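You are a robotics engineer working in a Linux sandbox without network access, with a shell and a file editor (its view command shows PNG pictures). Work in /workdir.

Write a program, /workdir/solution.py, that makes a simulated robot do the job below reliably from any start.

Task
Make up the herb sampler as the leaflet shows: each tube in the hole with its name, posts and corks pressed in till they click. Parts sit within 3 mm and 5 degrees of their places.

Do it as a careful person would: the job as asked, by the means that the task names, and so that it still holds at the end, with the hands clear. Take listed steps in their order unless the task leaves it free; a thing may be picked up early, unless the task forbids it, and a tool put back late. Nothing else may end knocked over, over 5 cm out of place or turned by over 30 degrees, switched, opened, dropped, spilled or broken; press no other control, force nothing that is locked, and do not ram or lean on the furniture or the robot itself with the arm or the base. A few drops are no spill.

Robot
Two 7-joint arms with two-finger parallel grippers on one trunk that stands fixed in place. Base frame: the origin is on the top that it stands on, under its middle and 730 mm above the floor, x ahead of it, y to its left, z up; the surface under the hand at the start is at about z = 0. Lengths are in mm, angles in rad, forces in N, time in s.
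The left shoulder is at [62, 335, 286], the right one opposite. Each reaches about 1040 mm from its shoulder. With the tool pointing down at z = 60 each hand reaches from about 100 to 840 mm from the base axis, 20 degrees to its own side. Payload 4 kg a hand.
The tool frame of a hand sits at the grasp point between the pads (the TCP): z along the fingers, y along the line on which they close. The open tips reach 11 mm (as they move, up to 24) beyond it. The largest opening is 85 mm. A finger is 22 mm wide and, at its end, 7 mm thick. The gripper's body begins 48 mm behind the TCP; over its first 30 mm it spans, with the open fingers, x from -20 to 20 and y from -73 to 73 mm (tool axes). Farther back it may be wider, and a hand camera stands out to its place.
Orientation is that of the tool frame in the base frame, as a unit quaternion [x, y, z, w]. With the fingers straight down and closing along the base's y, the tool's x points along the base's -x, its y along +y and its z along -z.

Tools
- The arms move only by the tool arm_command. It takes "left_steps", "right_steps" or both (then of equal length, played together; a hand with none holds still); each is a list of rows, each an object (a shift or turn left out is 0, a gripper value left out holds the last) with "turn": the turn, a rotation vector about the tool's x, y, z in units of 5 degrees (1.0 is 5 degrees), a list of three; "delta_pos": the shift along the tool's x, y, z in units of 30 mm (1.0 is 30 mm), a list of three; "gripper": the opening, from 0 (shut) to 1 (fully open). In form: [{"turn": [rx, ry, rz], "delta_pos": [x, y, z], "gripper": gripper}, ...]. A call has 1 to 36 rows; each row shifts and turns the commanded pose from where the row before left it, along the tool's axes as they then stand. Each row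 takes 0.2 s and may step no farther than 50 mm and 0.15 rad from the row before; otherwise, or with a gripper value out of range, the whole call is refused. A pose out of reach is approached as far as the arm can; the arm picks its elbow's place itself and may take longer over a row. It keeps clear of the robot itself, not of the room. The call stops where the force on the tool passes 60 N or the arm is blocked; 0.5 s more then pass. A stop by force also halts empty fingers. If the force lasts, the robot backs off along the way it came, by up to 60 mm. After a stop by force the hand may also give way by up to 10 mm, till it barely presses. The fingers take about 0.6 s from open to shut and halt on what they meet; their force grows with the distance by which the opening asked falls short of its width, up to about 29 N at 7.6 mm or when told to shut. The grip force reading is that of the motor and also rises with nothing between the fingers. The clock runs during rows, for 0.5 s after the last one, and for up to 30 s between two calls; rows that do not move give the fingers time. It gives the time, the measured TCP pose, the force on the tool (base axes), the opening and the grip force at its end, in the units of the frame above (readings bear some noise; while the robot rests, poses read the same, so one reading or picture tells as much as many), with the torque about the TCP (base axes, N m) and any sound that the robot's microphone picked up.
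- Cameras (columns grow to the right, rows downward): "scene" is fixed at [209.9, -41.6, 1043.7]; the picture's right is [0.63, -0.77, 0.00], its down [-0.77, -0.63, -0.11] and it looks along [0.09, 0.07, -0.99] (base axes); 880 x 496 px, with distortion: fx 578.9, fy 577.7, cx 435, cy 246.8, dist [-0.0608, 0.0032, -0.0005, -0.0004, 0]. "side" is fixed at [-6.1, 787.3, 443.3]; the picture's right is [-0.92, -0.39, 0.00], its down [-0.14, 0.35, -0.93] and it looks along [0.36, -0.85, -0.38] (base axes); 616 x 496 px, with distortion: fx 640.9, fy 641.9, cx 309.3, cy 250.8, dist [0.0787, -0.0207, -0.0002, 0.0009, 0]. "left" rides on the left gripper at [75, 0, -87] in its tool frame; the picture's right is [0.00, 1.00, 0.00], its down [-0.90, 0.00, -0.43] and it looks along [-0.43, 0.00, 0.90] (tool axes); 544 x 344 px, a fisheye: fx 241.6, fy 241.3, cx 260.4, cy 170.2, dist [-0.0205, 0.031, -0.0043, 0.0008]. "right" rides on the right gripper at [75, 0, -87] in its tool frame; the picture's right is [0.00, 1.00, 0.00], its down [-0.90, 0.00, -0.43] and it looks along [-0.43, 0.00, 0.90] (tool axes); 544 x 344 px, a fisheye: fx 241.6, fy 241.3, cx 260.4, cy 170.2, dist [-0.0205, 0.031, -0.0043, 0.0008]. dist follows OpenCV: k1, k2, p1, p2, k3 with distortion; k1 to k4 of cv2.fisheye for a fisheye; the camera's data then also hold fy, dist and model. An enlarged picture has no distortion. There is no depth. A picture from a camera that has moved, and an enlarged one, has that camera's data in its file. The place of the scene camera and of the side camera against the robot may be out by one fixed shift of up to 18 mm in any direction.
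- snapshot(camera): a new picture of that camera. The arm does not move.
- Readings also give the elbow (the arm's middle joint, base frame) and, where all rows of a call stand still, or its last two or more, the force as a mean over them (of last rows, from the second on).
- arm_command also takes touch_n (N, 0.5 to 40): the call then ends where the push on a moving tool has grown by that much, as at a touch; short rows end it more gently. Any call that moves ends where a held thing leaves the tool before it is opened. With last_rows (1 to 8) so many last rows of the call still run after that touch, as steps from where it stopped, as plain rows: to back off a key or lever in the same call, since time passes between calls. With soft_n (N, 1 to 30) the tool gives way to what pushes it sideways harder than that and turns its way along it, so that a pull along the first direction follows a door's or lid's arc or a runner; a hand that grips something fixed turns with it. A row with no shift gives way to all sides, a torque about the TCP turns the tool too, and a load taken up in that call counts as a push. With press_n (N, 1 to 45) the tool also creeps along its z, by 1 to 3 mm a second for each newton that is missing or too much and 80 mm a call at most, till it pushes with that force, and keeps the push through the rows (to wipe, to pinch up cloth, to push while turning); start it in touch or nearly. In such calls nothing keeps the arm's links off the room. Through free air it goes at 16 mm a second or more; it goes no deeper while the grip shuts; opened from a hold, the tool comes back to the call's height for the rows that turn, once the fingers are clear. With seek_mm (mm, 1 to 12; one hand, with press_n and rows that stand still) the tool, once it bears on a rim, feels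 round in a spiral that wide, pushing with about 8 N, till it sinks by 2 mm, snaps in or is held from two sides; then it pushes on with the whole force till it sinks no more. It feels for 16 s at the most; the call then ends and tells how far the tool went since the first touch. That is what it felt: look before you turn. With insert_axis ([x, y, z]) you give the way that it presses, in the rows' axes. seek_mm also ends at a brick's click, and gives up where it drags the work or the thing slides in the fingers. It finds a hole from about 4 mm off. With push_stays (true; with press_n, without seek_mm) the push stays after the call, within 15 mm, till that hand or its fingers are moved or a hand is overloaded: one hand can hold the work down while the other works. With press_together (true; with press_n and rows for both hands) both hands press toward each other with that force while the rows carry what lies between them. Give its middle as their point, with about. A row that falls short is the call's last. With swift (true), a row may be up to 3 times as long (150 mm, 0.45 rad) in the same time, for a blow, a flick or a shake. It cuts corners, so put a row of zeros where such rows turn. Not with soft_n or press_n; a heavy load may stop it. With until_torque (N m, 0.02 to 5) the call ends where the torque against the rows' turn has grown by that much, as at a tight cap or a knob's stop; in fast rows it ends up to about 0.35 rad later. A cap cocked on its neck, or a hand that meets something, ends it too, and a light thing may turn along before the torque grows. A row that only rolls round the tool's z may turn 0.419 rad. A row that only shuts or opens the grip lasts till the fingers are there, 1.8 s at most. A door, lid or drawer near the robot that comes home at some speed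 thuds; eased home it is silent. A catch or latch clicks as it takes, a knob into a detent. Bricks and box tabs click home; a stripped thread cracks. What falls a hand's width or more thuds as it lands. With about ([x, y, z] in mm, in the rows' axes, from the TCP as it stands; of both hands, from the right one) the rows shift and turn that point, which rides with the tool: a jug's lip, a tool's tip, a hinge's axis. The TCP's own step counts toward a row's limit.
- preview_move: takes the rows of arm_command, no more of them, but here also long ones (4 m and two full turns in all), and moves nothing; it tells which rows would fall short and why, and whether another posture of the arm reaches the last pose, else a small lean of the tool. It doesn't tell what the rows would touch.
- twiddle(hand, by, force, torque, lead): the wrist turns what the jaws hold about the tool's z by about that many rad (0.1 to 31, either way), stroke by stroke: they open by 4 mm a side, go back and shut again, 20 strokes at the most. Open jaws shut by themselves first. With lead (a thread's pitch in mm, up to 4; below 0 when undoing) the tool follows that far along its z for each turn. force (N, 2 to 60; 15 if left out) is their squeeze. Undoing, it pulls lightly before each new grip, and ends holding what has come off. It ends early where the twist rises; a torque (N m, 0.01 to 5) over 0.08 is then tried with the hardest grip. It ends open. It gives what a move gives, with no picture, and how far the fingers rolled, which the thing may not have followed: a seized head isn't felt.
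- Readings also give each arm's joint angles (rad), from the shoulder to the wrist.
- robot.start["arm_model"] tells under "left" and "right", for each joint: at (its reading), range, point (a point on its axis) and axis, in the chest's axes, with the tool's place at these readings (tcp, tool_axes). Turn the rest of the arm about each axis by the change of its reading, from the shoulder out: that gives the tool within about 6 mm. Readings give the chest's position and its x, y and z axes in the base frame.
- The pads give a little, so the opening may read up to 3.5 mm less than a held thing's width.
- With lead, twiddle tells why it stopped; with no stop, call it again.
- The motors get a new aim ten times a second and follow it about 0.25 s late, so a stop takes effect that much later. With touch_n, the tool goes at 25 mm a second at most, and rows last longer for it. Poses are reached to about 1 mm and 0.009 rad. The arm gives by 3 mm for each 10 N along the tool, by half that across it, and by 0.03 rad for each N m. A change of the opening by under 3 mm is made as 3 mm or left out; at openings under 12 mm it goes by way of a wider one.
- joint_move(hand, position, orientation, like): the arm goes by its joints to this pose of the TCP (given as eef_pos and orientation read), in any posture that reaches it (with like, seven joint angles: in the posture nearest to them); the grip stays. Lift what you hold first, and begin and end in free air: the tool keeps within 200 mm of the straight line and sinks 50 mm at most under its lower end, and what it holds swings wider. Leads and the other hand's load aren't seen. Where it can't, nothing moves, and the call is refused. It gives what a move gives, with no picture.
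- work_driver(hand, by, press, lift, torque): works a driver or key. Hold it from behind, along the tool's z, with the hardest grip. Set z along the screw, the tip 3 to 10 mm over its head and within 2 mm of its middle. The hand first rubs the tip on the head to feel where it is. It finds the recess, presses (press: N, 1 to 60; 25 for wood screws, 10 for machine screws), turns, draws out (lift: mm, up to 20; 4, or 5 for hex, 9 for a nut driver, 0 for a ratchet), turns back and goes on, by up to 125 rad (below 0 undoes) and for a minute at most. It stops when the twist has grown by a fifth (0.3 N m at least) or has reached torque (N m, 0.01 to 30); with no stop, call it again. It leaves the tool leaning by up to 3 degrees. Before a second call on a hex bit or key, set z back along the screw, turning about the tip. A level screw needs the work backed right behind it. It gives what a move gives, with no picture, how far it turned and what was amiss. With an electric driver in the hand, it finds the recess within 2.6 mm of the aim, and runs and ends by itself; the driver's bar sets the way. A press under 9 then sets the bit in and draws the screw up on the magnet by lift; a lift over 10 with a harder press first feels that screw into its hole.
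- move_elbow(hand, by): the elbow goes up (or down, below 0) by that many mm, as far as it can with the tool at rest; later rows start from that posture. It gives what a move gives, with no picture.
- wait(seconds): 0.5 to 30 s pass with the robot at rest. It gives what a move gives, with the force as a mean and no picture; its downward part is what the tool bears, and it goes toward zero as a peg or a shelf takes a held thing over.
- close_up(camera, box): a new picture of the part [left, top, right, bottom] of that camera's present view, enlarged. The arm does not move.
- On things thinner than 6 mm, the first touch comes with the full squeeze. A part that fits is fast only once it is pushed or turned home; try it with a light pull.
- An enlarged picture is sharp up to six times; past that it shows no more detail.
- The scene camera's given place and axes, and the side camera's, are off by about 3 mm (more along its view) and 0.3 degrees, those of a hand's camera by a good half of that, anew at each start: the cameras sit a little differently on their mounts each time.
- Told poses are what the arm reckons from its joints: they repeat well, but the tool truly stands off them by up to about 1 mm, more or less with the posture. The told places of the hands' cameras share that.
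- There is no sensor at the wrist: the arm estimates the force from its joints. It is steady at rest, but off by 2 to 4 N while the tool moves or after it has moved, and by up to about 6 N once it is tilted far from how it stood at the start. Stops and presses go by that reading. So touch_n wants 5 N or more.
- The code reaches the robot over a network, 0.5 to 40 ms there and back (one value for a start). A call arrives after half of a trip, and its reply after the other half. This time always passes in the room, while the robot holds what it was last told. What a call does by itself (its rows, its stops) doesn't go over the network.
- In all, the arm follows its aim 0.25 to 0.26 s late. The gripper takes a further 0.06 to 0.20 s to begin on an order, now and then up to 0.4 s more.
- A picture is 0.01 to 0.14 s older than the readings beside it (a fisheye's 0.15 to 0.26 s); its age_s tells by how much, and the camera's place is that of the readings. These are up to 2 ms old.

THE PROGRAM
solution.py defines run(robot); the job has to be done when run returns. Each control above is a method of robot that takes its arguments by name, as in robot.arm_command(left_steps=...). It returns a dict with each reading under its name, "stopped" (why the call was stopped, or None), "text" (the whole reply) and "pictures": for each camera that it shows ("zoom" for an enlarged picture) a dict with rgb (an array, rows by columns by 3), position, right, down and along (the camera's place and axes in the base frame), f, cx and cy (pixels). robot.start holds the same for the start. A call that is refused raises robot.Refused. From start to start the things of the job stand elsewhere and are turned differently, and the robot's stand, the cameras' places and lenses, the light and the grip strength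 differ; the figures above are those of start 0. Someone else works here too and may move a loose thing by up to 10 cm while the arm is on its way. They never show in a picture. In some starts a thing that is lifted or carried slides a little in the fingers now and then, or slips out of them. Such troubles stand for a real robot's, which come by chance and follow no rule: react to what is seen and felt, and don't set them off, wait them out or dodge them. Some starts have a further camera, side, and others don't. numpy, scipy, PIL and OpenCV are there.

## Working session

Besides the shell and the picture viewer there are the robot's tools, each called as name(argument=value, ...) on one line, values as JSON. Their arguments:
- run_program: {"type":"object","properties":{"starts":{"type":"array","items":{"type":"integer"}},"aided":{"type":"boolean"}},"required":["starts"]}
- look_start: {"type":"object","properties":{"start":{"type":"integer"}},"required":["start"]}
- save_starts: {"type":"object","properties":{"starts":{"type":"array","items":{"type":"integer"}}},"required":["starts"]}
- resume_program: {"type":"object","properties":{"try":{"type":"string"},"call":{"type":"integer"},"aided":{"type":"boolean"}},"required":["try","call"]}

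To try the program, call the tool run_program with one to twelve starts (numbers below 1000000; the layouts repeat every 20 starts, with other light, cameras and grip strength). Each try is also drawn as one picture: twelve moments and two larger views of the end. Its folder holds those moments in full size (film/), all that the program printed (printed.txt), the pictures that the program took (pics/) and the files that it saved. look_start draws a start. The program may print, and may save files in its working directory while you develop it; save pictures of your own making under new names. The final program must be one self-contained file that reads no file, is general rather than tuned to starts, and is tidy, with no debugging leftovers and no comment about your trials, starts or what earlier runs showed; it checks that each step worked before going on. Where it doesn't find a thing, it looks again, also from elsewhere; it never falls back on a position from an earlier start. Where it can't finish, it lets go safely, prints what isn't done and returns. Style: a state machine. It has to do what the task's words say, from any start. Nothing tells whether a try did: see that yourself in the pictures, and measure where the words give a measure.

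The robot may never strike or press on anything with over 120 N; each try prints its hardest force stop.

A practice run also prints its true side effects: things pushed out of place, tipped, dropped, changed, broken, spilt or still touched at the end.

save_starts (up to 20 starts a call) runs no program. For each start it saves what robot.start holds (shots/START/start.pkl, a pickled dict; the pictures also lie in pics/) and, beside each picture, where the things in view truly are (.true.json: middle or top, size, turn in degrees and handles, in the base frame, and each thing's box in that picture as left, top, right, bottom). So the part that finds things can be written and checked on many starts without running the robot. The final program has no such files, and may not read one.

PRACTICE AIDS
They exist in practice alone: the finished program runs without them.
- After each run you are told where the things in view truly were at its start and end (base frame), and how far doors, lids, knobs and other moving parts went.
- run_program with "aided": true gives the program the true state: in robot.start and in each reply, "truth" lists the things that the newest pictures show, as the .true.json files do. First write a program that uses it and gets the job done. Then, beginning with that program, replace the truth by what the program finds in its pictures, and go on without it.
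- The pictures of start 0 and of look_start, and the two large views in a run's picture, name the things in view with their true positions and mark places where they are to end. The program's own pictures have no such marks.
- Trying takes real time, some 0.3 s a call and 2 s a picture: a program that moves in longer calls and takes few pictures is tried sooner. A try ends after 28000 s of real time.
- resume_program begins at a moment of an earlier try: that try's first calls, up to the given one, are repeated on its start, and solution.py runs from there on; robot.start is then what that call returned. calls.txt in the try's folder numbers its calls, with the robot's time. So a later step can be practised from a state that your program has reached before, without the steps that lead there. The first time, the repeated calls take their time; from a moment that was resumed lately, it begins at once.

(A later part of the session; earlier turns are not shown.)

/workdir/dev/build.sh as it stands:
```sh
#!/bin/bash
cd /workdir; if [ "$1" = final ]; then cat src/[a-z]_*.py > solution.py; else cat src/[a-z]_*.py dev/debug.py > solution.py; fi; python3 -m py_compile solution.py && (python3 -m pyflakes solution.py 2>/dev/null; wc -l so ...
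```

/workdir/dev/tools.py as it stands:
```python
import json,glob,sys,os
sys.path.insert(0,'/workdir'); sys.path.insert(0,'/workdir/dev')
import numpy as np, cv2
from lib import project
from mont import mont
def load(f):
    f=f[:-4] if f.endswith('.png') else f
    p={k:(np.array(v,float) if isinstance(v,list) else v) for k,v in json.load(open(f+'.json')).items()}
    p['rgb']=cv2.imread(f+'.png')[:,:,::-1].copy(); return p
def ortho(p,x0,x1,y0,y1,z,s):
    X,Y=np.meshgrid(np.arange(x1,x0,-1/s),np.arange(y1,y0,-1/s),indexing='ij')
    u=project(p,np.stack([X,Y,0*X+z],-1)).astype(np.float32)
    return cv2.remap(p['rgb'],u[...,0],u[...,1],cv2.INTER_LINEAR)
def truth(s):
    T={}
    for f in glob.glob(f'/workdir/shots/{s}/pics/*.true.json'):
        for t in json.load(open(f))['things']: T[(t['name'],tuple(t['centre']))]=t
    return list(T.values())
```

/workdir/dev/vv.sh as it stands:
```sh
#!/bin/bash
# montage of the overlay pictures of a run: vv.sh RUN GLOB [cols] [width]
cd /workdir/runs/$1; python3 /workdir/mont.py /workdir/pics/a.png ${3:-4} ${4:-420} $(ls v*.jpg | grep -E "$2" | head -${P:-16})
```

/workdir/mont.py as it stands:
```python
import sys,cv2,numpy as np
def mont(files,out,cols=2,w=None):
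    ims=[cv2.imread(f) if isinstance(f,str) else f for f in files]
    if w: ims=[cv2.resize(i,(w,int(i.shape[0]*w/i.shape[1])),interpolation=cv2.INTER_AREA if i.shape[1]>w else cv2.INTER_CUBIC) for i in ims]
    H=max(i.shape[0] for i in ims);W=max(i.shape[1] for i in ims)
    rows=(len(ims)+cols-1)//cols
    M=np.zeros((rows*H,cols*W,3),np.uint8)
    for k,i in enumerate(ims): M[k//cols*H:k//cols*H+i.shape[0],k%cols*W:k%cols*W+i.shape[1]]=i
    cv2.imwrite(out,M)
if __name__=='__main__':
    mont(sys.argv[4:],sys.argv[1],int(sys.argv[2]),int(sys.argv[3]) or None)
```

run_program(starts=[910,911,912,913,914,915,916,917,918,919])

```text
start 910: the program ran to its end; ended at 608 s after 545 calls; force stops 0; side effects: none; picture: runs/061_start910/film.png
truly, at the start (base frame, mm): rack rail middle [390.0, 40.0, 16.0], turned -90.0 degrees; mint tube middle [330.0, 240.0, 68.0], turned -120.0 degrees; camomile tube middle [260.0, 360.0, 68.0], turned -105.0 degrees; hibiscus tube middle [330.0, 300.0, 68.0], turned -90.0 degrees; lavender tube middle [260.0, 300.0, 68.0], turned -75.0 degrees; marigold tube middle [260.0, 240.0, 68.0], turned -60.0 degrees; rack post middle [339.0, 33.0, 19.0], turned -142.0 degrees; rack post middle [310.0, -237.0, 19.0], turned 131.0 degrees; cork stopper middle [310.0, -309.0, 23.0], turned -130.0 degrees; cork stopper middle [265.0, -149.0, 23.0], turned 118.0 degrees; cork stopper middle [255.0, -280.0, 23.0], turned -90.0 degrees; cork stopper middle [335.0, -157.0, 23.0], turned 38.0 degrees; cork stopper middle [402.0, -334.0, 13.0], turned -176.0 degrees; herb sampler leaflet middle [602.0, -8.0, 133.0], turned -89.0 degrees; sampler board middle [330.0, 40.0, 19.0], turned -90.0 degrees; rack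 base middle [270.0, 40.0, 21.0], turned -90.0 degrees
truly, at the end (base frame, mm): rack rail middle [271.0, 41.0, 86.0], turned -90.0 degrees; mint tube middle [270.0, 124.0, 78.0], turned -150.0 degrees; camomile tube middle [270.0, 83.0, 78.0], turned 150.0 degrees; hibiscus tube middle [271.0, 41.0, 78.0], turned -135.0 degrees; lavender tube middle [270.0, -1.0, 78.0], turned -150.0 degrees; marigold tube middle [270.0, -43.0, 78.0], turned 15.0 degrees; rack post middle [271.0, -78.0, 56.0], turned -31.0 degrees; rack post middle [270.0, 158.0, 56.0], turned -69.0 degrees; cork stopper middle [271.0, 41.0, 136.0], turned 170.0 degrees; cork stopper middle [270.0, -1.0, 136.0], turned 134.0 degrees; cork stopper middle [270.0, 83.0, 136.0], turned -179.0 degrees; cork stopper middle [270.0, -43.0, 136.0], turned 69.0 degrees; cork stopper middle [270.0, 124.0, 136.0], turned -35.0 degrees

start 911: the program ran to its end; ended at 2762 s after 2457 calls; force stops 0; side effects: none; picture: runs/061_start911/film.png
truly, at the start (base frame, mm): rack rail middle [416.0, 19.0, 16.0], turned 99.0 degrees; mint tube middle [330.0, 140.0, 68.0], turned -120.0 degrees; camomile tube middle [260.0, 260.0, 68.0], turned -105.0 degrees; hibiscus tube middle [330.0, 200.0, 68.0], turned -90.0 degrees; lavender tube middle [260.0, 200.0, 68.0], turned -75.0 degrees; marigold tube middle [260.0, 140.0, 68.0], turned -60.0 degrees; rack post middle [472.0, -268.0, 9.0], turned -20.0 degrees; rack post middle [285.0, -340.0, 19.0], turned 156.0 degrees; cork stopper middle [267.0, -253.0, 23.0], turned 158.0 degrees; cork stopper middle [378.0, -390.0, 23.0], turned 125.0 degrees; cork stopper middle [378.0, -318.0, 23.0], turned -59.0 degrees; cork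 stopper middle [466.0, -171.0, 13.0], turned -107.0 degrees; cork stopper middle [318.0, -394.0, 23.0], turned 147.0 degrees; herb sampler leaflet middle [585.0, -60.0, 133.0], turned -90.0 degrees; sampler board middle [330.0, -60.0, 19.0], turned -90.0 degrees; rack base middle [270.0, -60.0, 21.0], turned -90.0 degrees
truly, at the end (base frame, mm): rack rail middle [416.0, 19.0, 16.0], turned 99.0 degrees; mint tube middle [330.0, 140.0, 68.0], turned -120.0 degrees; camomile tube middle [260.0, 260.0, 68.0], turned -105.0 degrees; hibiscus tube middle [330.0, 200.0, 68.0], turned -90.0 degrees; lavender tube middle [260.0, 200.0, 68.0], turned -75.0 degrees; marigold tube middle [260.0, 140.0, 68.0], turned -60.0 degrees; rack post middle [472.0, -268.0, 9.0], turned -20.0 degrees; rack post middle [271.0, 57.0, 56.0], turned 1.0 degrees; cork stopper middle [267.0, -253.0, 23.0], turned 158.0 degrees; cork stopper middle [378.0, -390.0, 23.0], turned 125.0 degrees; cork stopper middle [378.0, -318.0, 23.0], turned -59.0 degrees; cork stopper middle [466.0, -171.0, 13.0], turned -107.0 degrees; cork stopper middle [318.0, -394.0, 23.0], turned 147.0 degrees
approach: the post is not where it was
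approach: the post is not where it was
approach: the post is not where it was
choose: there is no way to grasp a post
choose: there is no way to grasp a post
choose: there is no way to grasp a post
grasp: the fingers did not get hold of the post
grasp: the fingers did not get hold of the post
grasp: the fingers did not get hold of the post
choose: there is no way to grasp a post
grasp: the fingers did not get hold of the post
grasp: the fingers did not get hold of the post
grasp: the fingers did not get hold of the post
grasp: the fingers did not get hold of the post
grasp: the fingers did not get hold of the post
grasp: the fingers did not get hold of the post
grasp: the fingers did not get hold of the post
grasp: the fingers did not get hold of the post
choose: there is no way to grasp a post
grasp: the fingers did not get hold of the post
choose: there is no way to grasp a post
grasp: the fingers did not get hold of the post
grasp: the fingers did not get hold of the post
grasp: the fingers did not get hold of the post
choose: there is no way to grasp a post
grasp: the fingers did not get hold of the post
grasp: the fingers did not get hold of the post
grasp: the fingers did not get hold of the post
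grasp: the fingers did not get hold of the post
grasp: the fingers did not get hold of the post
Not done: 1 of 2 posts not in place.
Not done: 1 of 1 rails not in place.
Not done: 5 of 5 tubes not in place.
Not done: 5 of 5 corks not in place.

start 912: the program ran to its end; ended at 800 s after 695 calls; force stops 0; side effects: none; picture: runs/061_start912/film.png
truly, at the start (base frame, mm): rack rail middle [390.0, -60.0, 16.0], turned -90.0 degrees; mint tube middle [330.0, 140.0, 68.0], turned -120.0 degrees; camomile tube middle [260.0, 260.0, 68.0], turned -105.0 degrees; hibiscus tube middle [330.0, 200.0, 68.0], turned -90.0 degrees; lavender tube middle [260.0, 200.0, 68.0], turned -75.0 degrees; marigold tube middle [260.0, 140.0, 68.0], turned -60.0 degrees; rack post middle [372.0, -224.0, 19.0], turned -171.0 degrees; rack post middle [250.0, -350.0, 19.0], turned 159.0 degrees; cork stopper middle [500.0, -395.0, 13.0], turned -89.0 degrees; cork stopper middle [277.0, -225.0, 23.0], turned -165.0 degrees; cork stopper middle [392.0, -415.0, 23.0], turned 10.0 degrees; cork stopper middle [320.0, -260.0, 23.0], turned -90.0 degrees; cork stopper middle [335.0, -347.0, 23.0], turned 94.0 degrees; herb sampler leaflet middle [602.0, -119.0, 133.0], turned -92.0 degrees; sampler board middle [330.0, -60.0, 19.0], turned -90.0 degrees; rack base middle [270.0, -60.0, 21.0], turned -90.0 degrees
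truly, at the end (base frame, mm): rack rail middle [270.0, -59.0, 86.0], turned -90.0 degrees; mint tube middle [270.0, 24.0, 78.0], turned -119.0 degrees; camomile tube middle [269.0, -17.0, 78.0], turned -15.0 degrees; hibiscus tube middle [269.0, -60.0, 78.0], turned 0.0 degrees; lavender tube middle [271.0, -102.0, 78.0], turned 30.0 degrees; marigold tube middle [270.0, -144.0, 78.0], turned 60.0 degrees; rack post middle [270.0, -178.0, 56.0], turned -47.0 degrees; rack post middle [269.0, 58.0, 56.0], turned -3.0 degrees; cork stopper middle [269.0, -17.0, 136.0], turned -43.0 degrees; cork stopper middle [270.0, 24.0, 136.0], turned 178.0 degrees; cork stopper middle [270.0, -144.0, 136.0], turned 85.0 degrees; cork stopper middle [269.0, -60.0, 136.0], turned -45.0 degrees; cork stopper middle [271.0, -102.0, 136.0], turned 154.0 degrees

start 913: the program ran to its end; ended at 842 s after 738 calls; force stops 0; side effects: none; picture: runs/061_start913/film.png
truly, at the start (base frame, mm): rack rail middle [407.0, 188.0, 16.0], turned -98.0 degrees; mint tube middle [330.0, 290.0, 68.0], turned -120.0 degrees; camomile tube middle [260.0, 410.0, 68.0], turned -105.0 degrees; hibiscus tube middle [330.0, 350.0, 68.0], turned -90.0 degrees; lavender tube middle [260.0, 350.0, 68.0], turned -75.0 degrees; marigold tube middle [260.0, 290.0, 68.0], turned -60.0 degrees; rack post middle [386.0, -132.0, 19.0], turned -136.0 degrees; rack post middle [267.0, -323.0, 9.0], turned 89.0 degrees; cork stopper middle [325.0, -164.0, 23.0], turned 95.0 degrees; cork stopper middle [446.0, -221.0, 23.0], turned -40.0 degrees; cork stopper middle [336.0, -288.0, 14.0], turned 180.0 degrees; cork stopper middle [335.0, -50.0, 23.0], turned 2.0 degrees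; cork stopper middle [302.0, -116.0, 23.0], turned 168.0 degrees; herb sampler leaflet middle [576.0, 36.0, 133.0], turned -94.0 degrees; sampler board middle [330.0, 90.0, 19.0], turned -90.0 degrees; rack base middle [270.0, 90.0, 21.0], turned -90.0 degrees
truly, at the end (base frame, mm): rack rail middle [271.0, 91.0, 86.0], turned -90.0 degrees; mint tube middle [271.0, 175.0, 78.0], turned -134.0 degrees; camomile tube middle [270.0, 133.0, 78.0], turned 150.0 degrees; hibiscus tube middle [270.0, 90.0, 78.0], turned -135.0 degrees; lavender tube middle [271.0, 49.0, 78.0], turned -166.0 degrees; marigold tube middle [271.0, 7.0, 78.0], turned -60.0 degrees; rack post middle [270.0, 209.0, 56.0], turned -87.0 degrees; rack post middle [270.0, -27.0, 56.0], turned 12.0 degrees; cork stopper middle [270.0, 133.0, 136.0], turned 20.0 degrees; cork stopper middle [271.0, 49.0, 136.0], turned -86.0 degrees; cork stopper middle [271.0, 175.0, 136.0], turned -17.0 degrees; cork stopper middle [271.0, 7.0, 136.0], turned 48.0 degrees; cork stopper middle [270.0, 90.0, 136.0], turned 107.0 degrees

start 914: the program ran to its end; ended at 689 s after 631 calls; force stops 0; side effects: none; picture: runs/061_start914/film.png
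truly, at the start (base frame, mm): rack rail middle [390.0, 40.0, 16.0], turned -90.0 degrees; mint tube middle [330.0, 240.0, 68.0], turned -120.0 degrees; camomile tube middle [260.0, 360.0, 68.0], turned -105.0 degrees; hibiscus tube middle [330.0, 300.0, 68.0], turned -90.0 degrees; lavender tube middle [260.0, 300.0, 68.0], turned -75.0 degrees; marigold tube middle [260.0, 240.0, 68.0], turned -60.0 degrees; rack post middle [341.0, -59.0, 19.0], turned 153.0 degrees; rack post middle [363.0, -200.0, 19.0], turned 157.0 degrees; cork stopper middle [409.0, -293.0, 23.0], turned 25.0 degrees; cork stopper middle [338.0, -300.0, 23.0], turned -108.0 degrees; cork stopper middle [273.0, -237.0, 23.0], turned -75.0 degrees; cork stopper middle [448.0, -1.0, 23.0], turned -65.0 degrees; cork stopper middle [286.0, -160.0, 23.0], turned -166.0 degrees; herb sampler leaflet middle [606.0, -15.0, 133.0], turned -94.0 degrees; sampler board middle [330.0, 40.0, 19.0], turned -90.0 degrees; rack base middle [270.0, 40.0, 21.0], turned -90.0 degrees
truly, at the end (base frame, mm): rack rail middle [270.0, 41.0, 86.0], turned -90.0 degrees; mint tube middle [270.0, 125.0, 78.0], turned -135.0 degrees; camomile tube middle [270.0, 83.0, 78.0], turned 164.0 degrees; hibiscus tube middle [270.0, 41.0, 78.0], turned -120.0 degrees; lavender tube middle [271.0, -1.0, 78.0], turned -150.0 degrees; marigold tube middle [270.0, -43.0, 78.0], turned 16.0 degrees; rack post middle [270.0, 159.0, 56.0], turned -2.0 degrees; rack post middle [271.0, -77.0, 56.0], turned -3.0 degrees; cork stopper middle [270.0, -43.0, 136.0], turned 101.0 degrees; cork stopper middle [270.0, 41.0, 136.0], turned 162.0 degrees; cork stopper middle [270.0, 125.0, 136.0], turned -177.0 degrees; cork stopper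 middle [271.0, -1.0, 136.0], turned -125.0 degrees; cork stopper middle [270.0, 83.0, 136.0], turned 59.0 degrees

start 915: the program ran to its end; ended at 687 s after 613 calls; force stops 0; side effects: none; picture: runs/061_start915/film.png
truly, at the start (base frame, mm): rack rail middle [448.0, 213.0, 16.0], turned 87.0 degrees; mint tube middle [330.0, 290.0, 68.0], turned -120.0 degrees; camomile tube middle [260.0, 410.0, 68.0], turned -105.0 degrees; hibiscus tube middle [330.0, 350.0, 68.0], turned -90.0 degrees; lavender tube middle [260.0, 350.0, 68.0], turned -75.0 degrees; marigold tube middle [260.0, 290.0, 68.0], turned -60.0 degrees; rack post middle [496.0, -86.0, 9.0], turned 162.0 degrees; rack post middle [357.0, -258.0, 19.0], turned 170.0 degrees; cork stopper middle [385.0, -144.0, 23.0], turned -3.0 degrees; cork stopper middle [405.0, -241.0, 23.0], turned -27.0 degrees; cork stopper middle [298.0, -103.0, 23.0], turned -37.0 degrees; cork stopper middle [344.0, -34.0, 23.0], turned 138.0 degrees; cork stopper middle [326.0, -208.0, 23.0], turned 21.0 degrees; herb sampler leaflet middle [615.0, 76.0, 133.0], turned -86.0 degrees; sampler board middle [330.0, 90.0, 19.0], turned -90.0 degrees; rack base middle [270.0, 90.0, 21.0], turned -90.0 degrees
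truly, at the end (base frame, mm): rack rail middle [271.0, 92.0, 86.0], turned 90.0 degrees; mint tube middle [270.0, 176.0, 78.0], turned -135.0 degrees; camomile tube middle [271.0, 134.0, 78.0], turned 149.0 degrees; hibiscus tube middle [270.0, 92.0, 78.0], turned -125.0 degrees; lavender tube middle [271.0, 49.0, 78.0], turned -165.0 degrees; marigold tube middle [271.0, 7.0, 78.0], turned -60.0 degrees; rack post middle [270.0, -27.0, 56.0], turned 18.0 degrees; rack post middle [270.0, 209.0, 56.0], turned -86.0 degrees; cork stopper middle [270.0, 176.0, 136.0], turned -168.0 degrees; cork stopper middle [271.0, 49.0, 136.0], turned -132.0 degrees; cork stopper middle [270.0, 92.0, 136.0], turned -88.0 degrees; cork stopper middle [271.0, 7.0, 136.0], turned 168.0 degrees; cork stopper middle [271.0, 134.0, 136.0], turned -68.0 degrees

start 916: the program ran to its end; ended at 849 s after 744 calls; force stops 0; side effects: none; picture: runs/061_start916/film.png
truly, at the start (base frame, mm): rack rail middle [340.0, 40.0, 16.0], turned -90.0 degrees; mint tube middle [280.0, 240.0, 68.0], turned -120.0 degrees; camomile tube middle [210.0, 360.0, 68.0], turned -105.0 degrees; hibiscus tube middle [280.0, 300.0, 68.0], turned -90.0 degrees; lavender tube middle [210.0, 300.0, 68.0], turned -75.0 degrees; marigold tube middle [210.0, 240.0, 68.0], turned -60.0 degrees; rack post middle [333.0, -118.0, 19.0], turned 123.0 degrees; rack post middle [287.0, -258.0, 19.0], turned -105.0 degrees; cork stopper middle [370.0, -206.0, 23.0], turned -106.0 degrees; cork stopper middle [415.0, -258.0, 13.0], turned 78.0 degrees; cork stopper middle [218.0, -282.0, 23.0], turned -90.0 degrees; cork stopper middle [414.0, -131.0, 13.0], turned -100.0 degrees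; cork stopper middle [339.0, -315.0, 23.0], turned 3.0 degrees; herb sampler leaflet middle [570.0, 8.0, 133.0], turned -89.0 degrees; sampler board middle [280.0, 40.0, 19.0], turned -90.0 degrees; rack base middle [220.0, 40.0, 21.0], turned -90.0 degrees
truly, at the end (base frame, mm): rack rail middle [220.0, 40.0, 86.0], turned -90.0 degrees; mint tube middle [219.0, 124.0, 78.0], turned -150.0 degrees; camomile tube middle [220.0, 82.0, 78.0], turned 165.0 degrees; hibiscus tube middle [220.0, 40.0, 78.0], turned -135.0 degrees; lavender tube middle [220.0, -1.0, 78.0], turned -60.0 degrees; marigold tube middle [220.0, -44.0, 78.0], turned 16.0 degrees; rack post middle [220.0, -78.0, 56.0], turned 100.0 degrees; rack post middle [219.0, 158.0, 56.0], turned -48.0 degrees; cork stopper middle [220.0, -44.0, 136.0], turned -76.0 degrees; cork stopper middle [220.0, 82.0, 136.0], turned 112.0 degrees; cork stopper middle [220.0, -1.0, 136.0], turned -67.0 degrees; cork stopper middle [219.0, 124.0, 136.0], turned -70.0 degrees; cork stopper middle [220.0, 40.0, 136.0], turned -56.0 degrees
grasp: the fingers did not get hold of the cork

start 917: the program ran to its end; ended at 841 s after 746 calls; force stops 0; side effects: none; picture: runs/061_start917/film.png
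truly, at the start (base frame, mm): rack rail middle [307.0, 74.0, 16.0], turned -90.0 degrees; mint tube middle [280.0, 240.0, 68.0], turned -120.0 degrees; camomile tube middle [210.0, 360.0, 68.0], turned -105.0 degrees; hibiscus tube middle [280.0, 300.0, 68.0], turned -90.0 degrees; lavender tube middle [210.0, 300.0, 68.0], turned -75.0 degrees; marigold tube middle [210.0, 240.0, 68.0], turned -60.0 degrees; rack post middle [323.0, -138.0, 19.0], turned 93.0 degrees; rack post middle [359.0, -267.0, 19.0], turned 129.0 degrees; cork stopper middle [391.0, -208.0, 23.0], turned -17.0 degrees; cork stopper middle [306.0, -285.0, 23.0], turned 151.0 degrees; cork stopper middle [205.0, -280.0, 23.0], turned -90.0 degrees; cork stopper middle [410.0, -129.0, 13.0], turned -101.0 degrees; cork stopper middle [241.0, -231.0, 23.0], turned -135.0 degrees; herb sampler leaflet middle [568.0, 35.0, 133.0], turned -90.0 degrees; sampler board middle [280.0, 40.0, 19.0], turned -90.0 degrees; rack base middle [220.0, 40.0, 21.0], turned -90.0 degrees
truly, at the end (base frame, mm): rack rail middle [220.0, 40.0, 86.0], turned -90.0 degrees; mint tube middle [220.0, 125.0, 78.0], turned -150.0 degrees; camomile tube middle [220.0, 83.0, 78.0], turned 150.0 degrees; hibiscus tube middle [219.0, 41.0, 78.0], turned -120.0 degrees; lavender tube middle [220.0, -1.0, 78.0], turned -46.0 degrees; marigold tube middle [220.0, -44.0, 78.0], turned 14.0 degrees; rack post middle [219.0, -78.0, 56.0], turned 40.0 degrees; rack post middle [220.0, 158.0, 56.0], turned -5.0 degrees; cork stopper middle [219.0, 41.0, 136.0], turned -109.0 degrees; cork stopper middle [220.0, -1.0, 136.0], turned 76.0 degrees; cork stopper middle [220.0, 125.0, 136.0], turned 135.0 degrees; cork stopper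 middle [220.0, -44.0, 136.0], turned -86.0 degrees; cork stopper middle [220.0, 83.0, 136.0], turned 119.0 degrees
approach: the cork is not where it was

start 918: the program ran to its end; ended at 754 s after 657 calls; force stops 0; side effects: none; picture: runs/061_start918/film.png
truly, at the start (base frame, mm): rack rail middle [412.0, 258.0, 16.0], turned 97.0 degrees; mint tube middle [330.0, 290.0, 68.0], turned -120.0 degrees; camomile tube middle [260.0, 410.0, 68.0], turned -105.0 degrees; hibiscus tube middle [330.0, 350.0, 68.0], turned -90.0 degrees; lavender tube middle [260.0, 350.0, 68.0], turned -75.0 degrees; marigold tube middle [260.0, 290.0, 68.0], turned -60.0 degrees; rack post middle [366.0, -2.0, 19.0], turned 133.0 degrees; rack post middle [439.0, -253.0, 19.0], turned -156.0 degrees; cork stopper middle [399.0, -146.0, 23.0], turned -172.0 degrees; cork stopper middle [255.0, -170.0, 23.0], turned -90.0 degrees; cork stopper middle [288.0, -226.0, 23.0], turned 134.0 degrees; cork stopper middle [440.0, -85.0, 23.0], turned 40.0 degrees; cork stopper middle [302.0, -102.0, 23.0], turned -85.0 degrees; herb sampler leaflet middle [629.0, 38.0, 133.0], turned -90.0 degrees; sampler board middle [330.0, 90.0, 19.0], turned -90.0 degrees; rack base middle [270.0, 90.0, 21.0], turned -90.0 degrees
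truly, at the end (base frame, mm): rack rail middle [270.0, 92.0, 86.0], turned 90.0 degrees; mint tube middle [269.0, 176.0, 78.0], turned -149.0 degrees; camomile tube middle [269.0, 134.0, 78.0], turned 150.0 degrees; hibiscus tube middle [270.0, 91.0, 78.0], turned -120.0 degrees; lavender tube middle [270.0, 50.0, 78.0], turned -164.0 degrees; marigold tube middle [270.0, 8.0, 78.0], turned -60.0 degrees; rack post middle [269.0, 209.0, 56.0], turned -3.0 degrees; rack post middle [270.0, -27.0, 56.0], turned 52.0 degrees; cork stopper middle [270.0, 91.0, 136.0], turned 24.0 degrees; cork stopper middle [269.0, 134.0, 136.0], turned 150.0 degrees; cork stopper middle [269.0, 176.0, 136.0], turned 12.0 degrees; cork stopper middle [270.0, 8.0, 136.0], turned 72.0 degrees; cork stopper middle [270.0, 50.0, 136.0], turned 125.0 degrees

start 919: the program ran to its end; ended at 3866 s after 3533 calls; force stops 0; side effects: none; picture: runs/061_start919/film.png
truly, at the start (base frame, mm): rack rail middle [390.0, 40.0, 16.0], turned -90.0 degrees; mint tube middle [330.0, 240.0, 68.0], turned -120.0 degrees; camomile tube middle [260.0, 360.0, 68.0], turned -105.0 degrees; hibiscus tube middle [330.0, 300.0, 68.0], turned -90.0 degrees; lavender tube middle [260.0, 300.0, 68.0], turned -75.0 degrees; marigold tube middle [260.0, 240.0, 68.0], turned -60.0 degrees; rack post middle [312.0, -129.0, 19.0], turned 143.0 degrees; rack post middle [428.0, -313.0, 19.0], turned 164.0 degrees; cork stopper middle [356.0, -293.0, 23.0], turned -72.0 degrees; cork stopper middle [425.0, -259.0, 23.0], turned 180.0 degrees; cork stopper middle [271.0, -316.0, 23.0], turned -115.0 degrees; cork stopper middle [471.0, -80.0, 13.0], turned 94.0 degrees;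 cork stopper middle [332.0, -184.0, 23.0], turned -131.0 degrees; herb sampler leaflet middle [593.0, 93.0, 133.0], turned -91.0 degrees; sampler board middle [330.0, 40.0, 19.0], turned -90.0 degrees; rack base middle [270.0, 40.0, 21.0], turned -90.0 degrees
truly, at the end (base frame, mm): rack rail middle [271.0, 39.0, 86.0], turned -90.0 degrees; mint tube middle [270.0, 123.0, 78.0], turned -150.0 degrees; camomile tube middle [271.0, 81.0, 78.0], turned 151.0 degrees; hibiscus tube middle [270.0, 39.0, 78.0], turned -121.0 degrees; lavender tube middle [271.0, -4.0, 78.0], turned -148.0 degrees; marigold tube middle [271.0, -45.0, 78.0], turned 12.0 degrees; rack post middle [270.0, 156.0, 56.0], turned -120.0 degrees; rack post middle [271.0, -80.0, 56.0], turned 131.0 degrees; cork stopper middle [271.0, 81.0, 136.0], turned -156.0 degrees; cork stopper middle [271.0, -45.0, 136.0], turned -89.0 degrees; cork stopper middle [270.0, 123.0, 136.0], turned 170.0 degrees; cork stopper middle [271.0, -4.0, 136.0], turned -108.0 degrees; cork stopper middle [270.0, 39.0, 136.0], turned 154.0 degrees
carry: a post slipped out of the fingers
approach: the post is not where it was
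grasp: the fingers did not get hold of the post
approach: the post is not where it was
choose: there is no way to grasp a post
choose: there is no way to grasp a post
approach: the post is not where it was
grasp: the fingers did not get hold of the post
choose: there is no way to grasp a post
grasp: the fingers did not get hold of the post
approach: the post is not where it was
grasp: the fingers did not get hold of the post
grasp: the fingers did not get hold of the post
grasp: the fingers did not get hold of the post
choose: there is no way to grasp a post
choose: there is no way to grasp a post
choose: there is no way to grasp a post
choose: there is no way to grasp a post
choose: there is no way to grasp a post
choose: there is no way to grasp a post
```

```bash
cd /workdir; dev/build.sh; echo "MOST_TROUBLES=9" >> solution.py
```

```text
2149 solution.py
```

run_program(starts=[911,919])

```text
start 911: the program ran to its end; ended at 5870 s after 4764 calls; force stops 0; side effects: none; picture: runs/062_start911/film.png
truly, at the start (base frame, mm): rack rail middle [416.0, 19.0, 16.0], turned 99.0 degrees; mint tube middle [330.0, 140.0, 68.0], turned -120.0 degrees; camomile tube middle [260.0, 260.0, 68.0], turned -105.0 degrees; hibiscus tube middle [330.0, 200.0, 68.0], turned -90.0 degrees; lavender tube middle [260.0, 200.0, 68.0], turned -75.0 degrees; marigold tube middle [260.0, 140.0, 68.0], turned -60.0 degrees; rack post middle [472.0, -268.0, 9.0], turned -20.0 degrees; rack post middle [285.0, -340.0, 19.0], turned 156.0 degrees; cork stopper middle [267.0, -253.0, 23.0], turned 158.0 degrees; cork stopper middle [378.0, -390.0, 23.0], turned 125.0 degrees; cork stopper middle [378.0, -318.0, 23.0], turned -59.0 degrees; cork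 stopper middle [466.0, -171.0, 13.0], turned -107.0 degrees; cork stopper middle [318.0, -394.0, 23.0], turned 147.0 degrees; herb sampler leaflet middle [585.0, -60.0, 133.0], turned -90.0 degrees; sampler board middle [330.0, -60.0, 19.0], turned -90.0 degrees; rack base middle [270.0, -60.0, 21.0], turned -90.0 degrees
truly, at the end (base frame, mm): rack rail middle [416.0, 19.0, 16.0], turned 99.0 degrees; mint tube middle [330.0, 140.0, 68.0], turned -120.0 degrees; camomile tube middle [260.0, 260.0, 68.0], turned -105.0 degrees; hibiscus tube middle [330.0, 200.0, 68.0], turned -90.0 degrees; lavender tube middle [260.0, 200.0, 68.0], turned -75.0 degrees; marigold tube middle [260.0, 140.0, 68.0], turned -60.0 degrees; rack post middle [472.0, -268.0, 9.0], turned -20.0 degrees; rack post middle [271.0, 57.0, 56.0], turned 4.0 degrees; cork stopper middle [267.0, -253.0, 23.0], turned 158.0 degrees; cork stopper middle [378.0, -390.0, 23.0], turned 125.0 degrees; cork stopper middle [378.0, -318.0, 23.0], turned -59.0 degrees; cork stopper middle [466.0, -171.0, 13.0], turned -107.0 degrees; cork stopper middle [318.0, -394.0, 23.0], turned 147.0 degrees
76 approach: the post is not where it was
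100 approach: the post is not where it was
123 approach: the post is not where it was
857 grasp: the fingers did not get hold of the post
1998 grasp: the fingers did not get hold of the post
4764 Not done: 1 of 2 posts not in place.
4764 Not done: 1 of 1 rails not in place.
4764 Not done: 5 of 5 tubes not in place.
4764 Not done: 5 of 5 corks not in place.

start 919: the program ran to its end; ended at 842 s after 736 calls; force stops 0; side effects: none; picture: runs/062_start919/film.png
truly, at the start (base frame, mm): rack rail middle [390.0, 40.0, 16.0], turned -90.0 degrees; mint tube middle [330.0, 240.0, 68.0], turned -120.0 degrees; camomile tube middle [260.0, 360.0, 68.0], turned -105.0 degrees; hibiscus tube middle [330.0, 300.0, 68.0], turned -90.0 degrees; lavender tube middle [260.0, 300.0, 68.0], turned -75.0 degrees; marigold tube middle [260.0, 240.0, 68.0], turned -60.0 degrees; rack post middle [312.0, -129.0, 19.0], turned 143.0 degrees; rack post middle [428.0, -313.0, 19.0], turned 164.0 degrees; cork stopper middle [356.0, -293.0, 23.0], turned -72.0 degrees; cork stopper middle [425.0, -259.0, 23.0], turned 180.0 degrees; cork stopper middle [271.0, -316.0, 23.0], turned -115.0 degrees; cork stopper middle [471.0, -80.0, 13.0], turned 94.0 degrees; cork stopper middle [332.0, -184.0, 23.0], turned -131.0 degrees; herb sampler leaflet middle [593.0, 93.0, 133.0], turned -91.0 degrees; sampler board middle [330.0, 40.0, 19.0], turned -90.0 degrees; rack base middle [270.0, 40.0, 21.0], turned -90.0 degrees
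truly, at the end (base frame, mm): rack rail middle [270.0, 39.0, 86.0], turned -90.0 degrees; mint tube middle [270.0, 123.0, 78.0], turned -151.0 degrees; camomile tube middle [270.0, 82.0, 78.0], turned 149.0 degrees; hibiscus tube middle [270.0, 39.0, 78.0], turned -122.0 degrees; lavender tube middle [269.0, -2.0, 78.0], turned -150.0 degrees; marigold tube middle [269.0, -44.0, 78.0], turned 14.0 degrees; rack post middle [270.0, 158.0, 56.0], turned -95.0 degrees; rack post middle [269.0, -78.0, 56.0], turned 131.0 degrees; cork stopper middle [269.0, -2.0, 136.0], turned -147.0 degrees; cork stopper middle [270.0, 39.0, 136.0], turned 133.0 degrees; cork stopper middle [270.0, 82.0, 136.0], turned 169.0 degrees; cork stopper middle [270.0, 123.0, 136.0], turned -109.0 degrees; cork stopper middle [269.0, -44.0, 136.0], turned -117.0 degrees
```

```bash
cd /workdir; dev/build.sh final; grep -v -E "^    (rail|tube|cork) " runs/062_start911/log.txt | head -120 | cut -c1-160
```

```text
2062 solution.py
0 t0 c0 SET_UP
8 t8 c2 SURVEY
    post [ 297.5 -338.3   18.8] tilt 90.0 az -114 sc 0.61 
    post [450.5 226.3  19. ] tilt 90.0 az -90 sc 0.47 
21 t8 c9 CALIBRATE
    fix [array([ 2.22, -0.02, -4.51]), array([ 0.88, -0.32,  0.58])] base [270.3 -60.6  21. ] tilt 0.0 az -90 sc 0.89 board [331.2 -61.4   5. ] tilt 0.0 az 90 s
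64 t66 c10 CHOOSE
    plan 3.1 left [439.3 205.5  36.9] (-90,45) open 32 post [439.2 223.   19. ] tilt 90.0 az -90 sc 0.47 herb None
64 t66 c11 APPROACH
    seen post [439.9 232.8  17. ] tilt 90.0 az -90 sc 0.37 moved [ 0.6  9.8 -2.1] 
approach: the post is not where it was
76 t82 c11 RECOVER
78 t85 c11 SURVEY
    post [ 286.2 -341.6   18.8] tilt 90.0 az -114 sc 0.62 
    post [439.2 244.4  19. ] tilt 90.0 az -90 sc 0.46 
95 t90 c17 CALIBRATE
    fix [array([ 2.22, -0.02, -4.51]), array([ 0.88, -0.32,  0.58])] base [271.1 -61.4  21. ] tilt 0.0 az -90 sc 0.89 board [331.2 -61.4   5. ] tilt 0.0 az 90 s
95 t90 c17 CHOOSE
    plan 3.1 left [439.2 228.4  37.9] (-90,38) open 32 post [439.2 244.4  19. ] tilt 90.0 az -90 sc 0.46 herb None
95 t90 c18 APPROACH
    seen post [440.  257.9  17.4] tilt 90.0 az -90 sc 0.38 moved [ 0.8 13.4 -1.6] 
approach: the post is not where it was
100 t104 c19 RECOVER
102 t107 c19 SURVEY
    post [ 286.2 -341.6   18.9] tilt 90.0 az -114 sc 0.62 
    post [439.3 263.1  19. ] tilt 90.0 az -90 sc 0.47 
118 t111 c25 CALIBRATE
    fix [array([ 2.22, -0.02, -4.51]), array([ 0.88, -0.32,  0.58])] base [271.1 -61.4  21. ] tilt 0.0 az -90 sc 0.89 board [331.2 -61.4   5. ] tilt 0.0 az 90 s
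118 t111 c25 CHOOSE
    plan 3.1 left [439.2 247.1  37.9] (-90,38) open 32 post [439.3 263.1  19. ] tilt 90.0 az -90 sc 0.47 herb None
118 t111 c26 APPROACH
    seen post [440.1 246.4  16.4] tilt 90.0 az -90 sc 0.37 moved [  0.8 -16.6  -2.7] 
approach: the post is not where it was
123 t124 c27 RECOVER
125 t126 c27 SURVEY
    post [ 286.2 -341.6   18.8] tilt 90.0 az -114 sc 0.62 
141 t130 c33 CALIBRATE
    fix [array([ 2.22, -0.02, -4.51]), array([ 0.88, -0.32,  0.58])] base [271.1 -61.4  21. ] tilt 0.0 az -90 sc 0.89 board [331.2 -61.4   5. ] tilt 0.0 az 90 s
141 t130 c33 CHOOSE
141 t130 c33 INSPECT
141 t130 c33 CHOOSE
141 t130 c33 SEARCH
    post [ 286.2 -341.6   18.8] tilt 90.0 az -114 sc 0.62 
    post [ 286.2 -341.6   18.8] tilt 90.0 az -114 sc 0.62 
    post [ 286.2 -341.6   18.8] tilt 90.0 az -114 sc 0.62 
    post [ 286.2 -341.6   18.8] tilt 90.0 az -114 sc 0.62 
    post [ 286.2 -341.6   18.8] tilt 90.0 az -114 sc 0.62 
    post [ 286.2 -341.6   18.8] tilt 90.0 az -114 sc 0.62 
    post [ 286.2 -341.6   18.8] tilt 90.0 az -114 sc 0.62 
    post [ 286.2 -341.6   18.8] tilt 90.0 az -114 sc 0.62 
    post [ 286.2 -341.6   18.8] tilt 90.0 az -114 sc 0.62 
    post [ 286.2 -341.6   18.8] tilt 90.0 az -114 sc 0.62 
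    post [ 286.2 -341.6   18.8] tilt 90.0 az -114 sc 0.62 
       joint_move
    post [ 286.2 -341.6   18.8] tilt 90.0 az -114 sc 0.62 
       joint_move
    post [ 286.2 -341.6   18.8] tilt 90.0 az -114 sc 0.62 
    post [ 286.2 -341.6   18.8] tilt 90.0 az -114 sc 0.62 
    post [ 286.2 -341.6   18.8] tilt 90.0 az -114 sc 0.62 
    post [ 286.2 -341.6   18.8] tilt 90.0 az -114 sc 0.62 
      refused joint_move it found no way there; nothing moved
      refused joint_move it found no way there; nothing moved
       joint_move
      refused joint_move it found no way there; nothing moved
    post [ 286.2 -341.6   18.8] tilt 90.0 az -114 sc 0.62 
    post [ 286.2 -341.6   18.8] tilt 90.0 az -114 sc 0.62 
    post [ 286.2 -341.6   18.8] tilt 90.0 az -114 sc 0.62 
    post [ 286.2 -341.6   18.8] tilt 90.0 az -114 sc 0.62 
259 t265 c63 CHOOSE
    plan 11.5 left [ 293.9 -324.5   35.4] (66,52) open 32 post [ 286.2 -341.6   18.8] tilt 90.0 az -114 sc 0.62 herb None
259 t265 c63 APPROACH
       joint_move
    seen post [ 284.3 -340.3   18.3] tilt 90.0 az -114 sc 0.73 moved [-1.9  1.3 -0.5] 
    plan 10.8 left [ 292.1 -323.2   34.9] (66,52) open 32 post [ 284.3 -340.3   18.3] tilt 90.0 az -114 sc 0.73 herb None
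266 t282 c64 GRASP
       F [-1.3, -0.9, 0.9]
    feel 10N from [10.62 22.87 19.03] to [ 0.22 -0.33  1.23] 
273 t289 c64 CARRY
    placing 1.7 seat 0 [288.1  52.   74.5] (-195,-38)
    load w17.6 [ 1.52 -0.4   1.3 ] [-0.3  1.3  0.3] sc 0.65 
282 t300 c64 INSERT
    rack [-0.58  1.4   0.  ] 0.04 deg sc 0.86
       F [-0.3, -0.2, 4.2]
    feel 10N from [-0.03 -0.45 21.92] to [-0.53 -0.65  7.02] TOUCH
290 t309 c64 CHOOSE
290 t309 c64 PRESS
       F [-0.3, -1.5, 3.5]
    feel 24N from [ 0.11  0.41 21.64] to [ 0.91  0.11 13.84] TOUCH
297 t318 c64 CHOOSE
    plan 21.1 right [286.6  48.6  64.6] (-30,52) open 32 post [270.4  58.   56. ] tilt 180.0 az -90 sc 0.65 herb None
297 t318 c67 APPROACH
    seen post [271.   57.2  55.5] tilt 180.0 az -90 sc 0.70 moved [ 0.6 -0.8 -0.5] 
    plan 19.9 right [287.2  47.9  64.1] (-30,52) open 32 post [271.   57.2  55.5] tilt 180.0 az -90 sc 0.70 herb None
312 t344 c70 GRASP
       F [0.5, 0.1, -0.1]
    feel 10N from [ 21.94 -12.18  19.53] to [-0.26  0.32  0.23] 
    rack [-0.58 -1.81  0.  ] 0.26 deg sc 0.71
321 t354 c70 CARRY
    placing 4.7 seat None [ 376.4 -173.9   37.3] (-60,-38)
    load w18.0 [ 0.23 -0.3  -0.18] [-0.1 -0.1 -0.2] sc 0.71 
330 t363 c70 SET_DOWN
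       F [-0.1, -1.1, 2.3]
    feel 7N from [ 0.16  0.21 12.49] to [ 0.46 -0.19  0.79] 
334 t368 c70 CHOOSE
    plan 2.9 right [ 388.8 -195.4   37.9] (-240,-38) open 32 post [ 380.8 -181.5   19. ] tilt 90.0 az -60 sc 0.71 herb None
334 t368 c71 APPROACH
    seen post [ 375.1 -182.8   18.3] tilt 90.0 az -60 sc 0.82 moved [-5.7 -1.3 -0.7] 
    plan 2.6 right [ 383.8 -197.9   36.2] (-240,-45) open 32 post [ 375.1 -182.8   18.3] tilt 90.0 az -60 sc 0.82 herb None
341 t380 c71 GRASP
       F [-0.4, 1.0, 0.5]
    feel 10N from [ 10.57 -19.58  23.02] to [ 0.67 -0.28 -0.48] 
348 t387 c71 CARRY
    placing 0.9 seat 0 [285.5  49.3  74. ] (-30,45)
    load w17.6 [-0.03 -0.33 -1.49] [-0.1 -0.1 -0.1] sc 0.77 
358 t402 c71 INSERT
    rack [-0.57 -1.71  0.  ] 0.27 deg sc 0.63
       F [0.6, 0.0, 2.1]
    feel 10N from [-0.01 -0.28 21.05] to [0.59 0.52 8.05] TOUCH
366 t411 c72 CHOOSE
366 t411 c72 PRESS
```

```bash
cd /workdir/runs/062_start911; ls v*.jpg | head -30 | tr '\n' ' '; cat /workdir/dev/rp.py; cat /workdir/dev/dv.py; cd /workdir; dev/vv.sh 062_start911 'v0(0[89]|1[0-9]|2[0-7])' 5 340
```

```text
v001_stock.jpg v002_seen.jpg v003_stock.jpg v004_seen.jpg v005_stock.jpg v006_seen.jpg v007_stock.jpg v008_stock.jpg v009_stock.jpg v010_stock.jpg v011_stock.jpg v012_stock.jpg v013_stock.jpg v014_stock.jpg v015_stock.jpg v016_stock.jpg v017_stock.jpg v018_stock.jpg v019_stock.jpg v020_stock.jpg v021_stock.jpg v022_stock.jpg v023_stock.jpg v024_stock.jpg v025_stock.jpg v026_stock.jpg v027_stock.jpg v028_seen.jpg v029_load.jpg v030_rack.jpg exec(open('/workdir/dev/dv.py').read())
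SH={s.name:s for s in(BOARD,BASE,RAIL,LEAFLET,POST,CORK,TUBE,CUP,RING)}
def th(d): return d and Thing(SH[d['shape']],Pose(d['p'],d['R']),d['score'],d['hues'],d['herb'],d['top_known'],d['seat'],d['done'])
class D:
    def __init__(s,f):
        s.f=f.split('runs/')[-1]; s.d=d=pickle.load(open(f,'rb')); s.tool=Pose(*d['tool']); s._v=None
        s.room=Room(); s.room.things=[th(t) for t in d['things']]; s.room.board=th(d['board']); s.room.base=s.room.things[0]
        s.result=th(d.get('result')); s.pal={}
        for n,(w,l) in d['pal'].items(): p=Palette.__new__(Palette); p.wood,p.labels=w,l; s.pal[n]=p
    @property
    def view(s):
        if s._v is None:
            p=dict(s.d['picture']); p['rgb']=cv2.imdecode(p['rgb'],1); s._v=View(p,Pose(),s.d['blockers']); s._v.pose=Pose(*s.d['pose'])
        return s._v
def dumps(runs,tag):
    for f in sorted(glob.glob(f'/workdir/runs/{runs}/d*_{tag}.pkl')): yield D(f)
import sys,glob,time,json,os,pickle
sys.path.insert(0,'/workdir'); sys.path.insert(0,'/workdir/dev')
from tools import load,truth,mont
for f in sorted(glob.glob('/workdir/src/[a-z]_*.py')): exec(compile(open(f).read(),f,'exec'))
np.set_printoptions(precision=2,suppress=True,linewidth=200)
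def overlay(view,things,s=1,crop=None,step=1.5,blockers=NO_BALLS,col=(255,0,0),im=None):
    if im is None: im=cv2.resize(view.rgb[:,:,::-1],None,fx=s,fy=s,interpolation=cv2.INTER_CUBIC)
    for t in things:
        P,T,w=t.outline(view.pose.p,step); ok=view.shows(P,blockers)
        for u,ww in zip((view.project(P[ok])+.5)*s-.5,w[ok]): cv2.circle(im,(int(u[0]*16),int(u[1]*16)),12,col if ww>.6 else (0,160,0),-1,cv2.LINE_AA,4)
    if crop:
        u=view.project(things[0].pose.p)*s; r=crop/view.pixel(things[0].pose.p)*s
        im=cv2.getRectSubPix(im,(int(2*r),int(2*r)),(float(u[0]),float(u[1])))
    return im
def desc(t):
    a=t.pose.axis; return '%s %s tilt %.1f az %.1f sc %.2f'%(t.shape.name,t.pose.p,np.degrees(np.arccos(np.clip(a[2],-1,1))),azimuth(a if isinstance(t.shape,Turned) else t.pose.R[:,0]),t.score)
def from_truth(t):
    n=t['name']; c=np.array(t['centre'],float); yaw=t['yaw']
    if 'board' in n: return Thing(BOARD,Pose([*c[:2],5],leaning(90)))
    if 'base' in n: return Thing(BASE,Pose(c,leaning(yaw)))
    if 'rail' in n: return Thing(RAIL,Pose(c,leaning(yaw)))
    if 'leaflet' in n: return Thing(LEAFLET,Pose(c-26*heading(yaw+90),leaning(yaw+90,-62)@leaning(90)))
    if 'tube' in n: return Thing(TUBE,Pose([*c[:2],67.5]))
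    if 'post' in n: return Thing(POST,Pose(c,leaning(yaw+90,90)))
    if 'cork' in n: return Thing(CORK,Pose(c,leaning(yaw-90,t['tilt'])))
def data(d):
    D=pickle.load(open(f'/workdir/runs/{d}/data.pkl','rb')); D['things']=[from_truth(t) for t in D['truth']]; return D
def hview(l,err=Pose()):
    T=Pose(*l['tool']); b=carried(hand_balls(l['opening']),*stacked([T]))[0]
    return View(l['picture'],T@err@T.inverse(),b[norm(b[:,:3]-l['picture']['position'])>45])
I3=np.eye(3)
def calib(D,hand,n=3):
    base=[t for t in D['things'] if t.shape is BASE][0]; T=[];S=[]
    for l in [l for l in D['looks'] if l['tag']=='cal' and l['hand']==hand][:n]:
        v=hview(l); t=fit([v],base,freedoms(4*I3,.3*I3),8); T.append(Pose(*l['tool'])); S.append(t.pose)
    return mount_error(T,S)
def resid(v,t,reach=1.0,step=.7):
    P,T,w=t.outline(v.pose.p,step); ok=v.shows(P); P,T,w=P[ok],T[ok],w[ok]; px=v.pixel(t.pose.p)
    n,o,s=v.edges_near(P,T,reach/px); k=np.argmax(s*np.exp(-(o*px/reach)**2),1); i=np.arange(len(P))
    J=np.stack([((v.project(P+.01*a)-v.project(P))*n).sum(1)*100 for a in t.pose.R.T],1)
    return t.pose.local(P),J,o[i,k],s[i,k]
class FakeRobot:
    def __init__(s,D): s.D=D; s.start={}
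    def snapshot(s,camera): return {'pictures':{'scene':s.D['scene']}}
    def close_up(s,camera,box):
        H,W=s.D['scene']['rgb'].shape[:2]
        k=(int((box[0]+box[2])/2//(W/4)),int((box[1]+box[3])/2//(H/4)))
        return {'pictures':{'zoom':s.D['tiles'].get(k) or next(iter(s.D['tiles'].values()))}}
def sdata(d):
    D=pickle.load(open(f'/workdir/runs/{d}/data.pkl','rb')); names=[t['name'] for t in D['truth']]
    D['truth']+= [t for t in D['truth0'] if t['name'] not in names]
    D['things']=[from_truth(t) for t in D['truth']]; return D
RUNS=sorted(os.path.basename(p) for p in glob.glob('/workdir/runs/017_*'))
```

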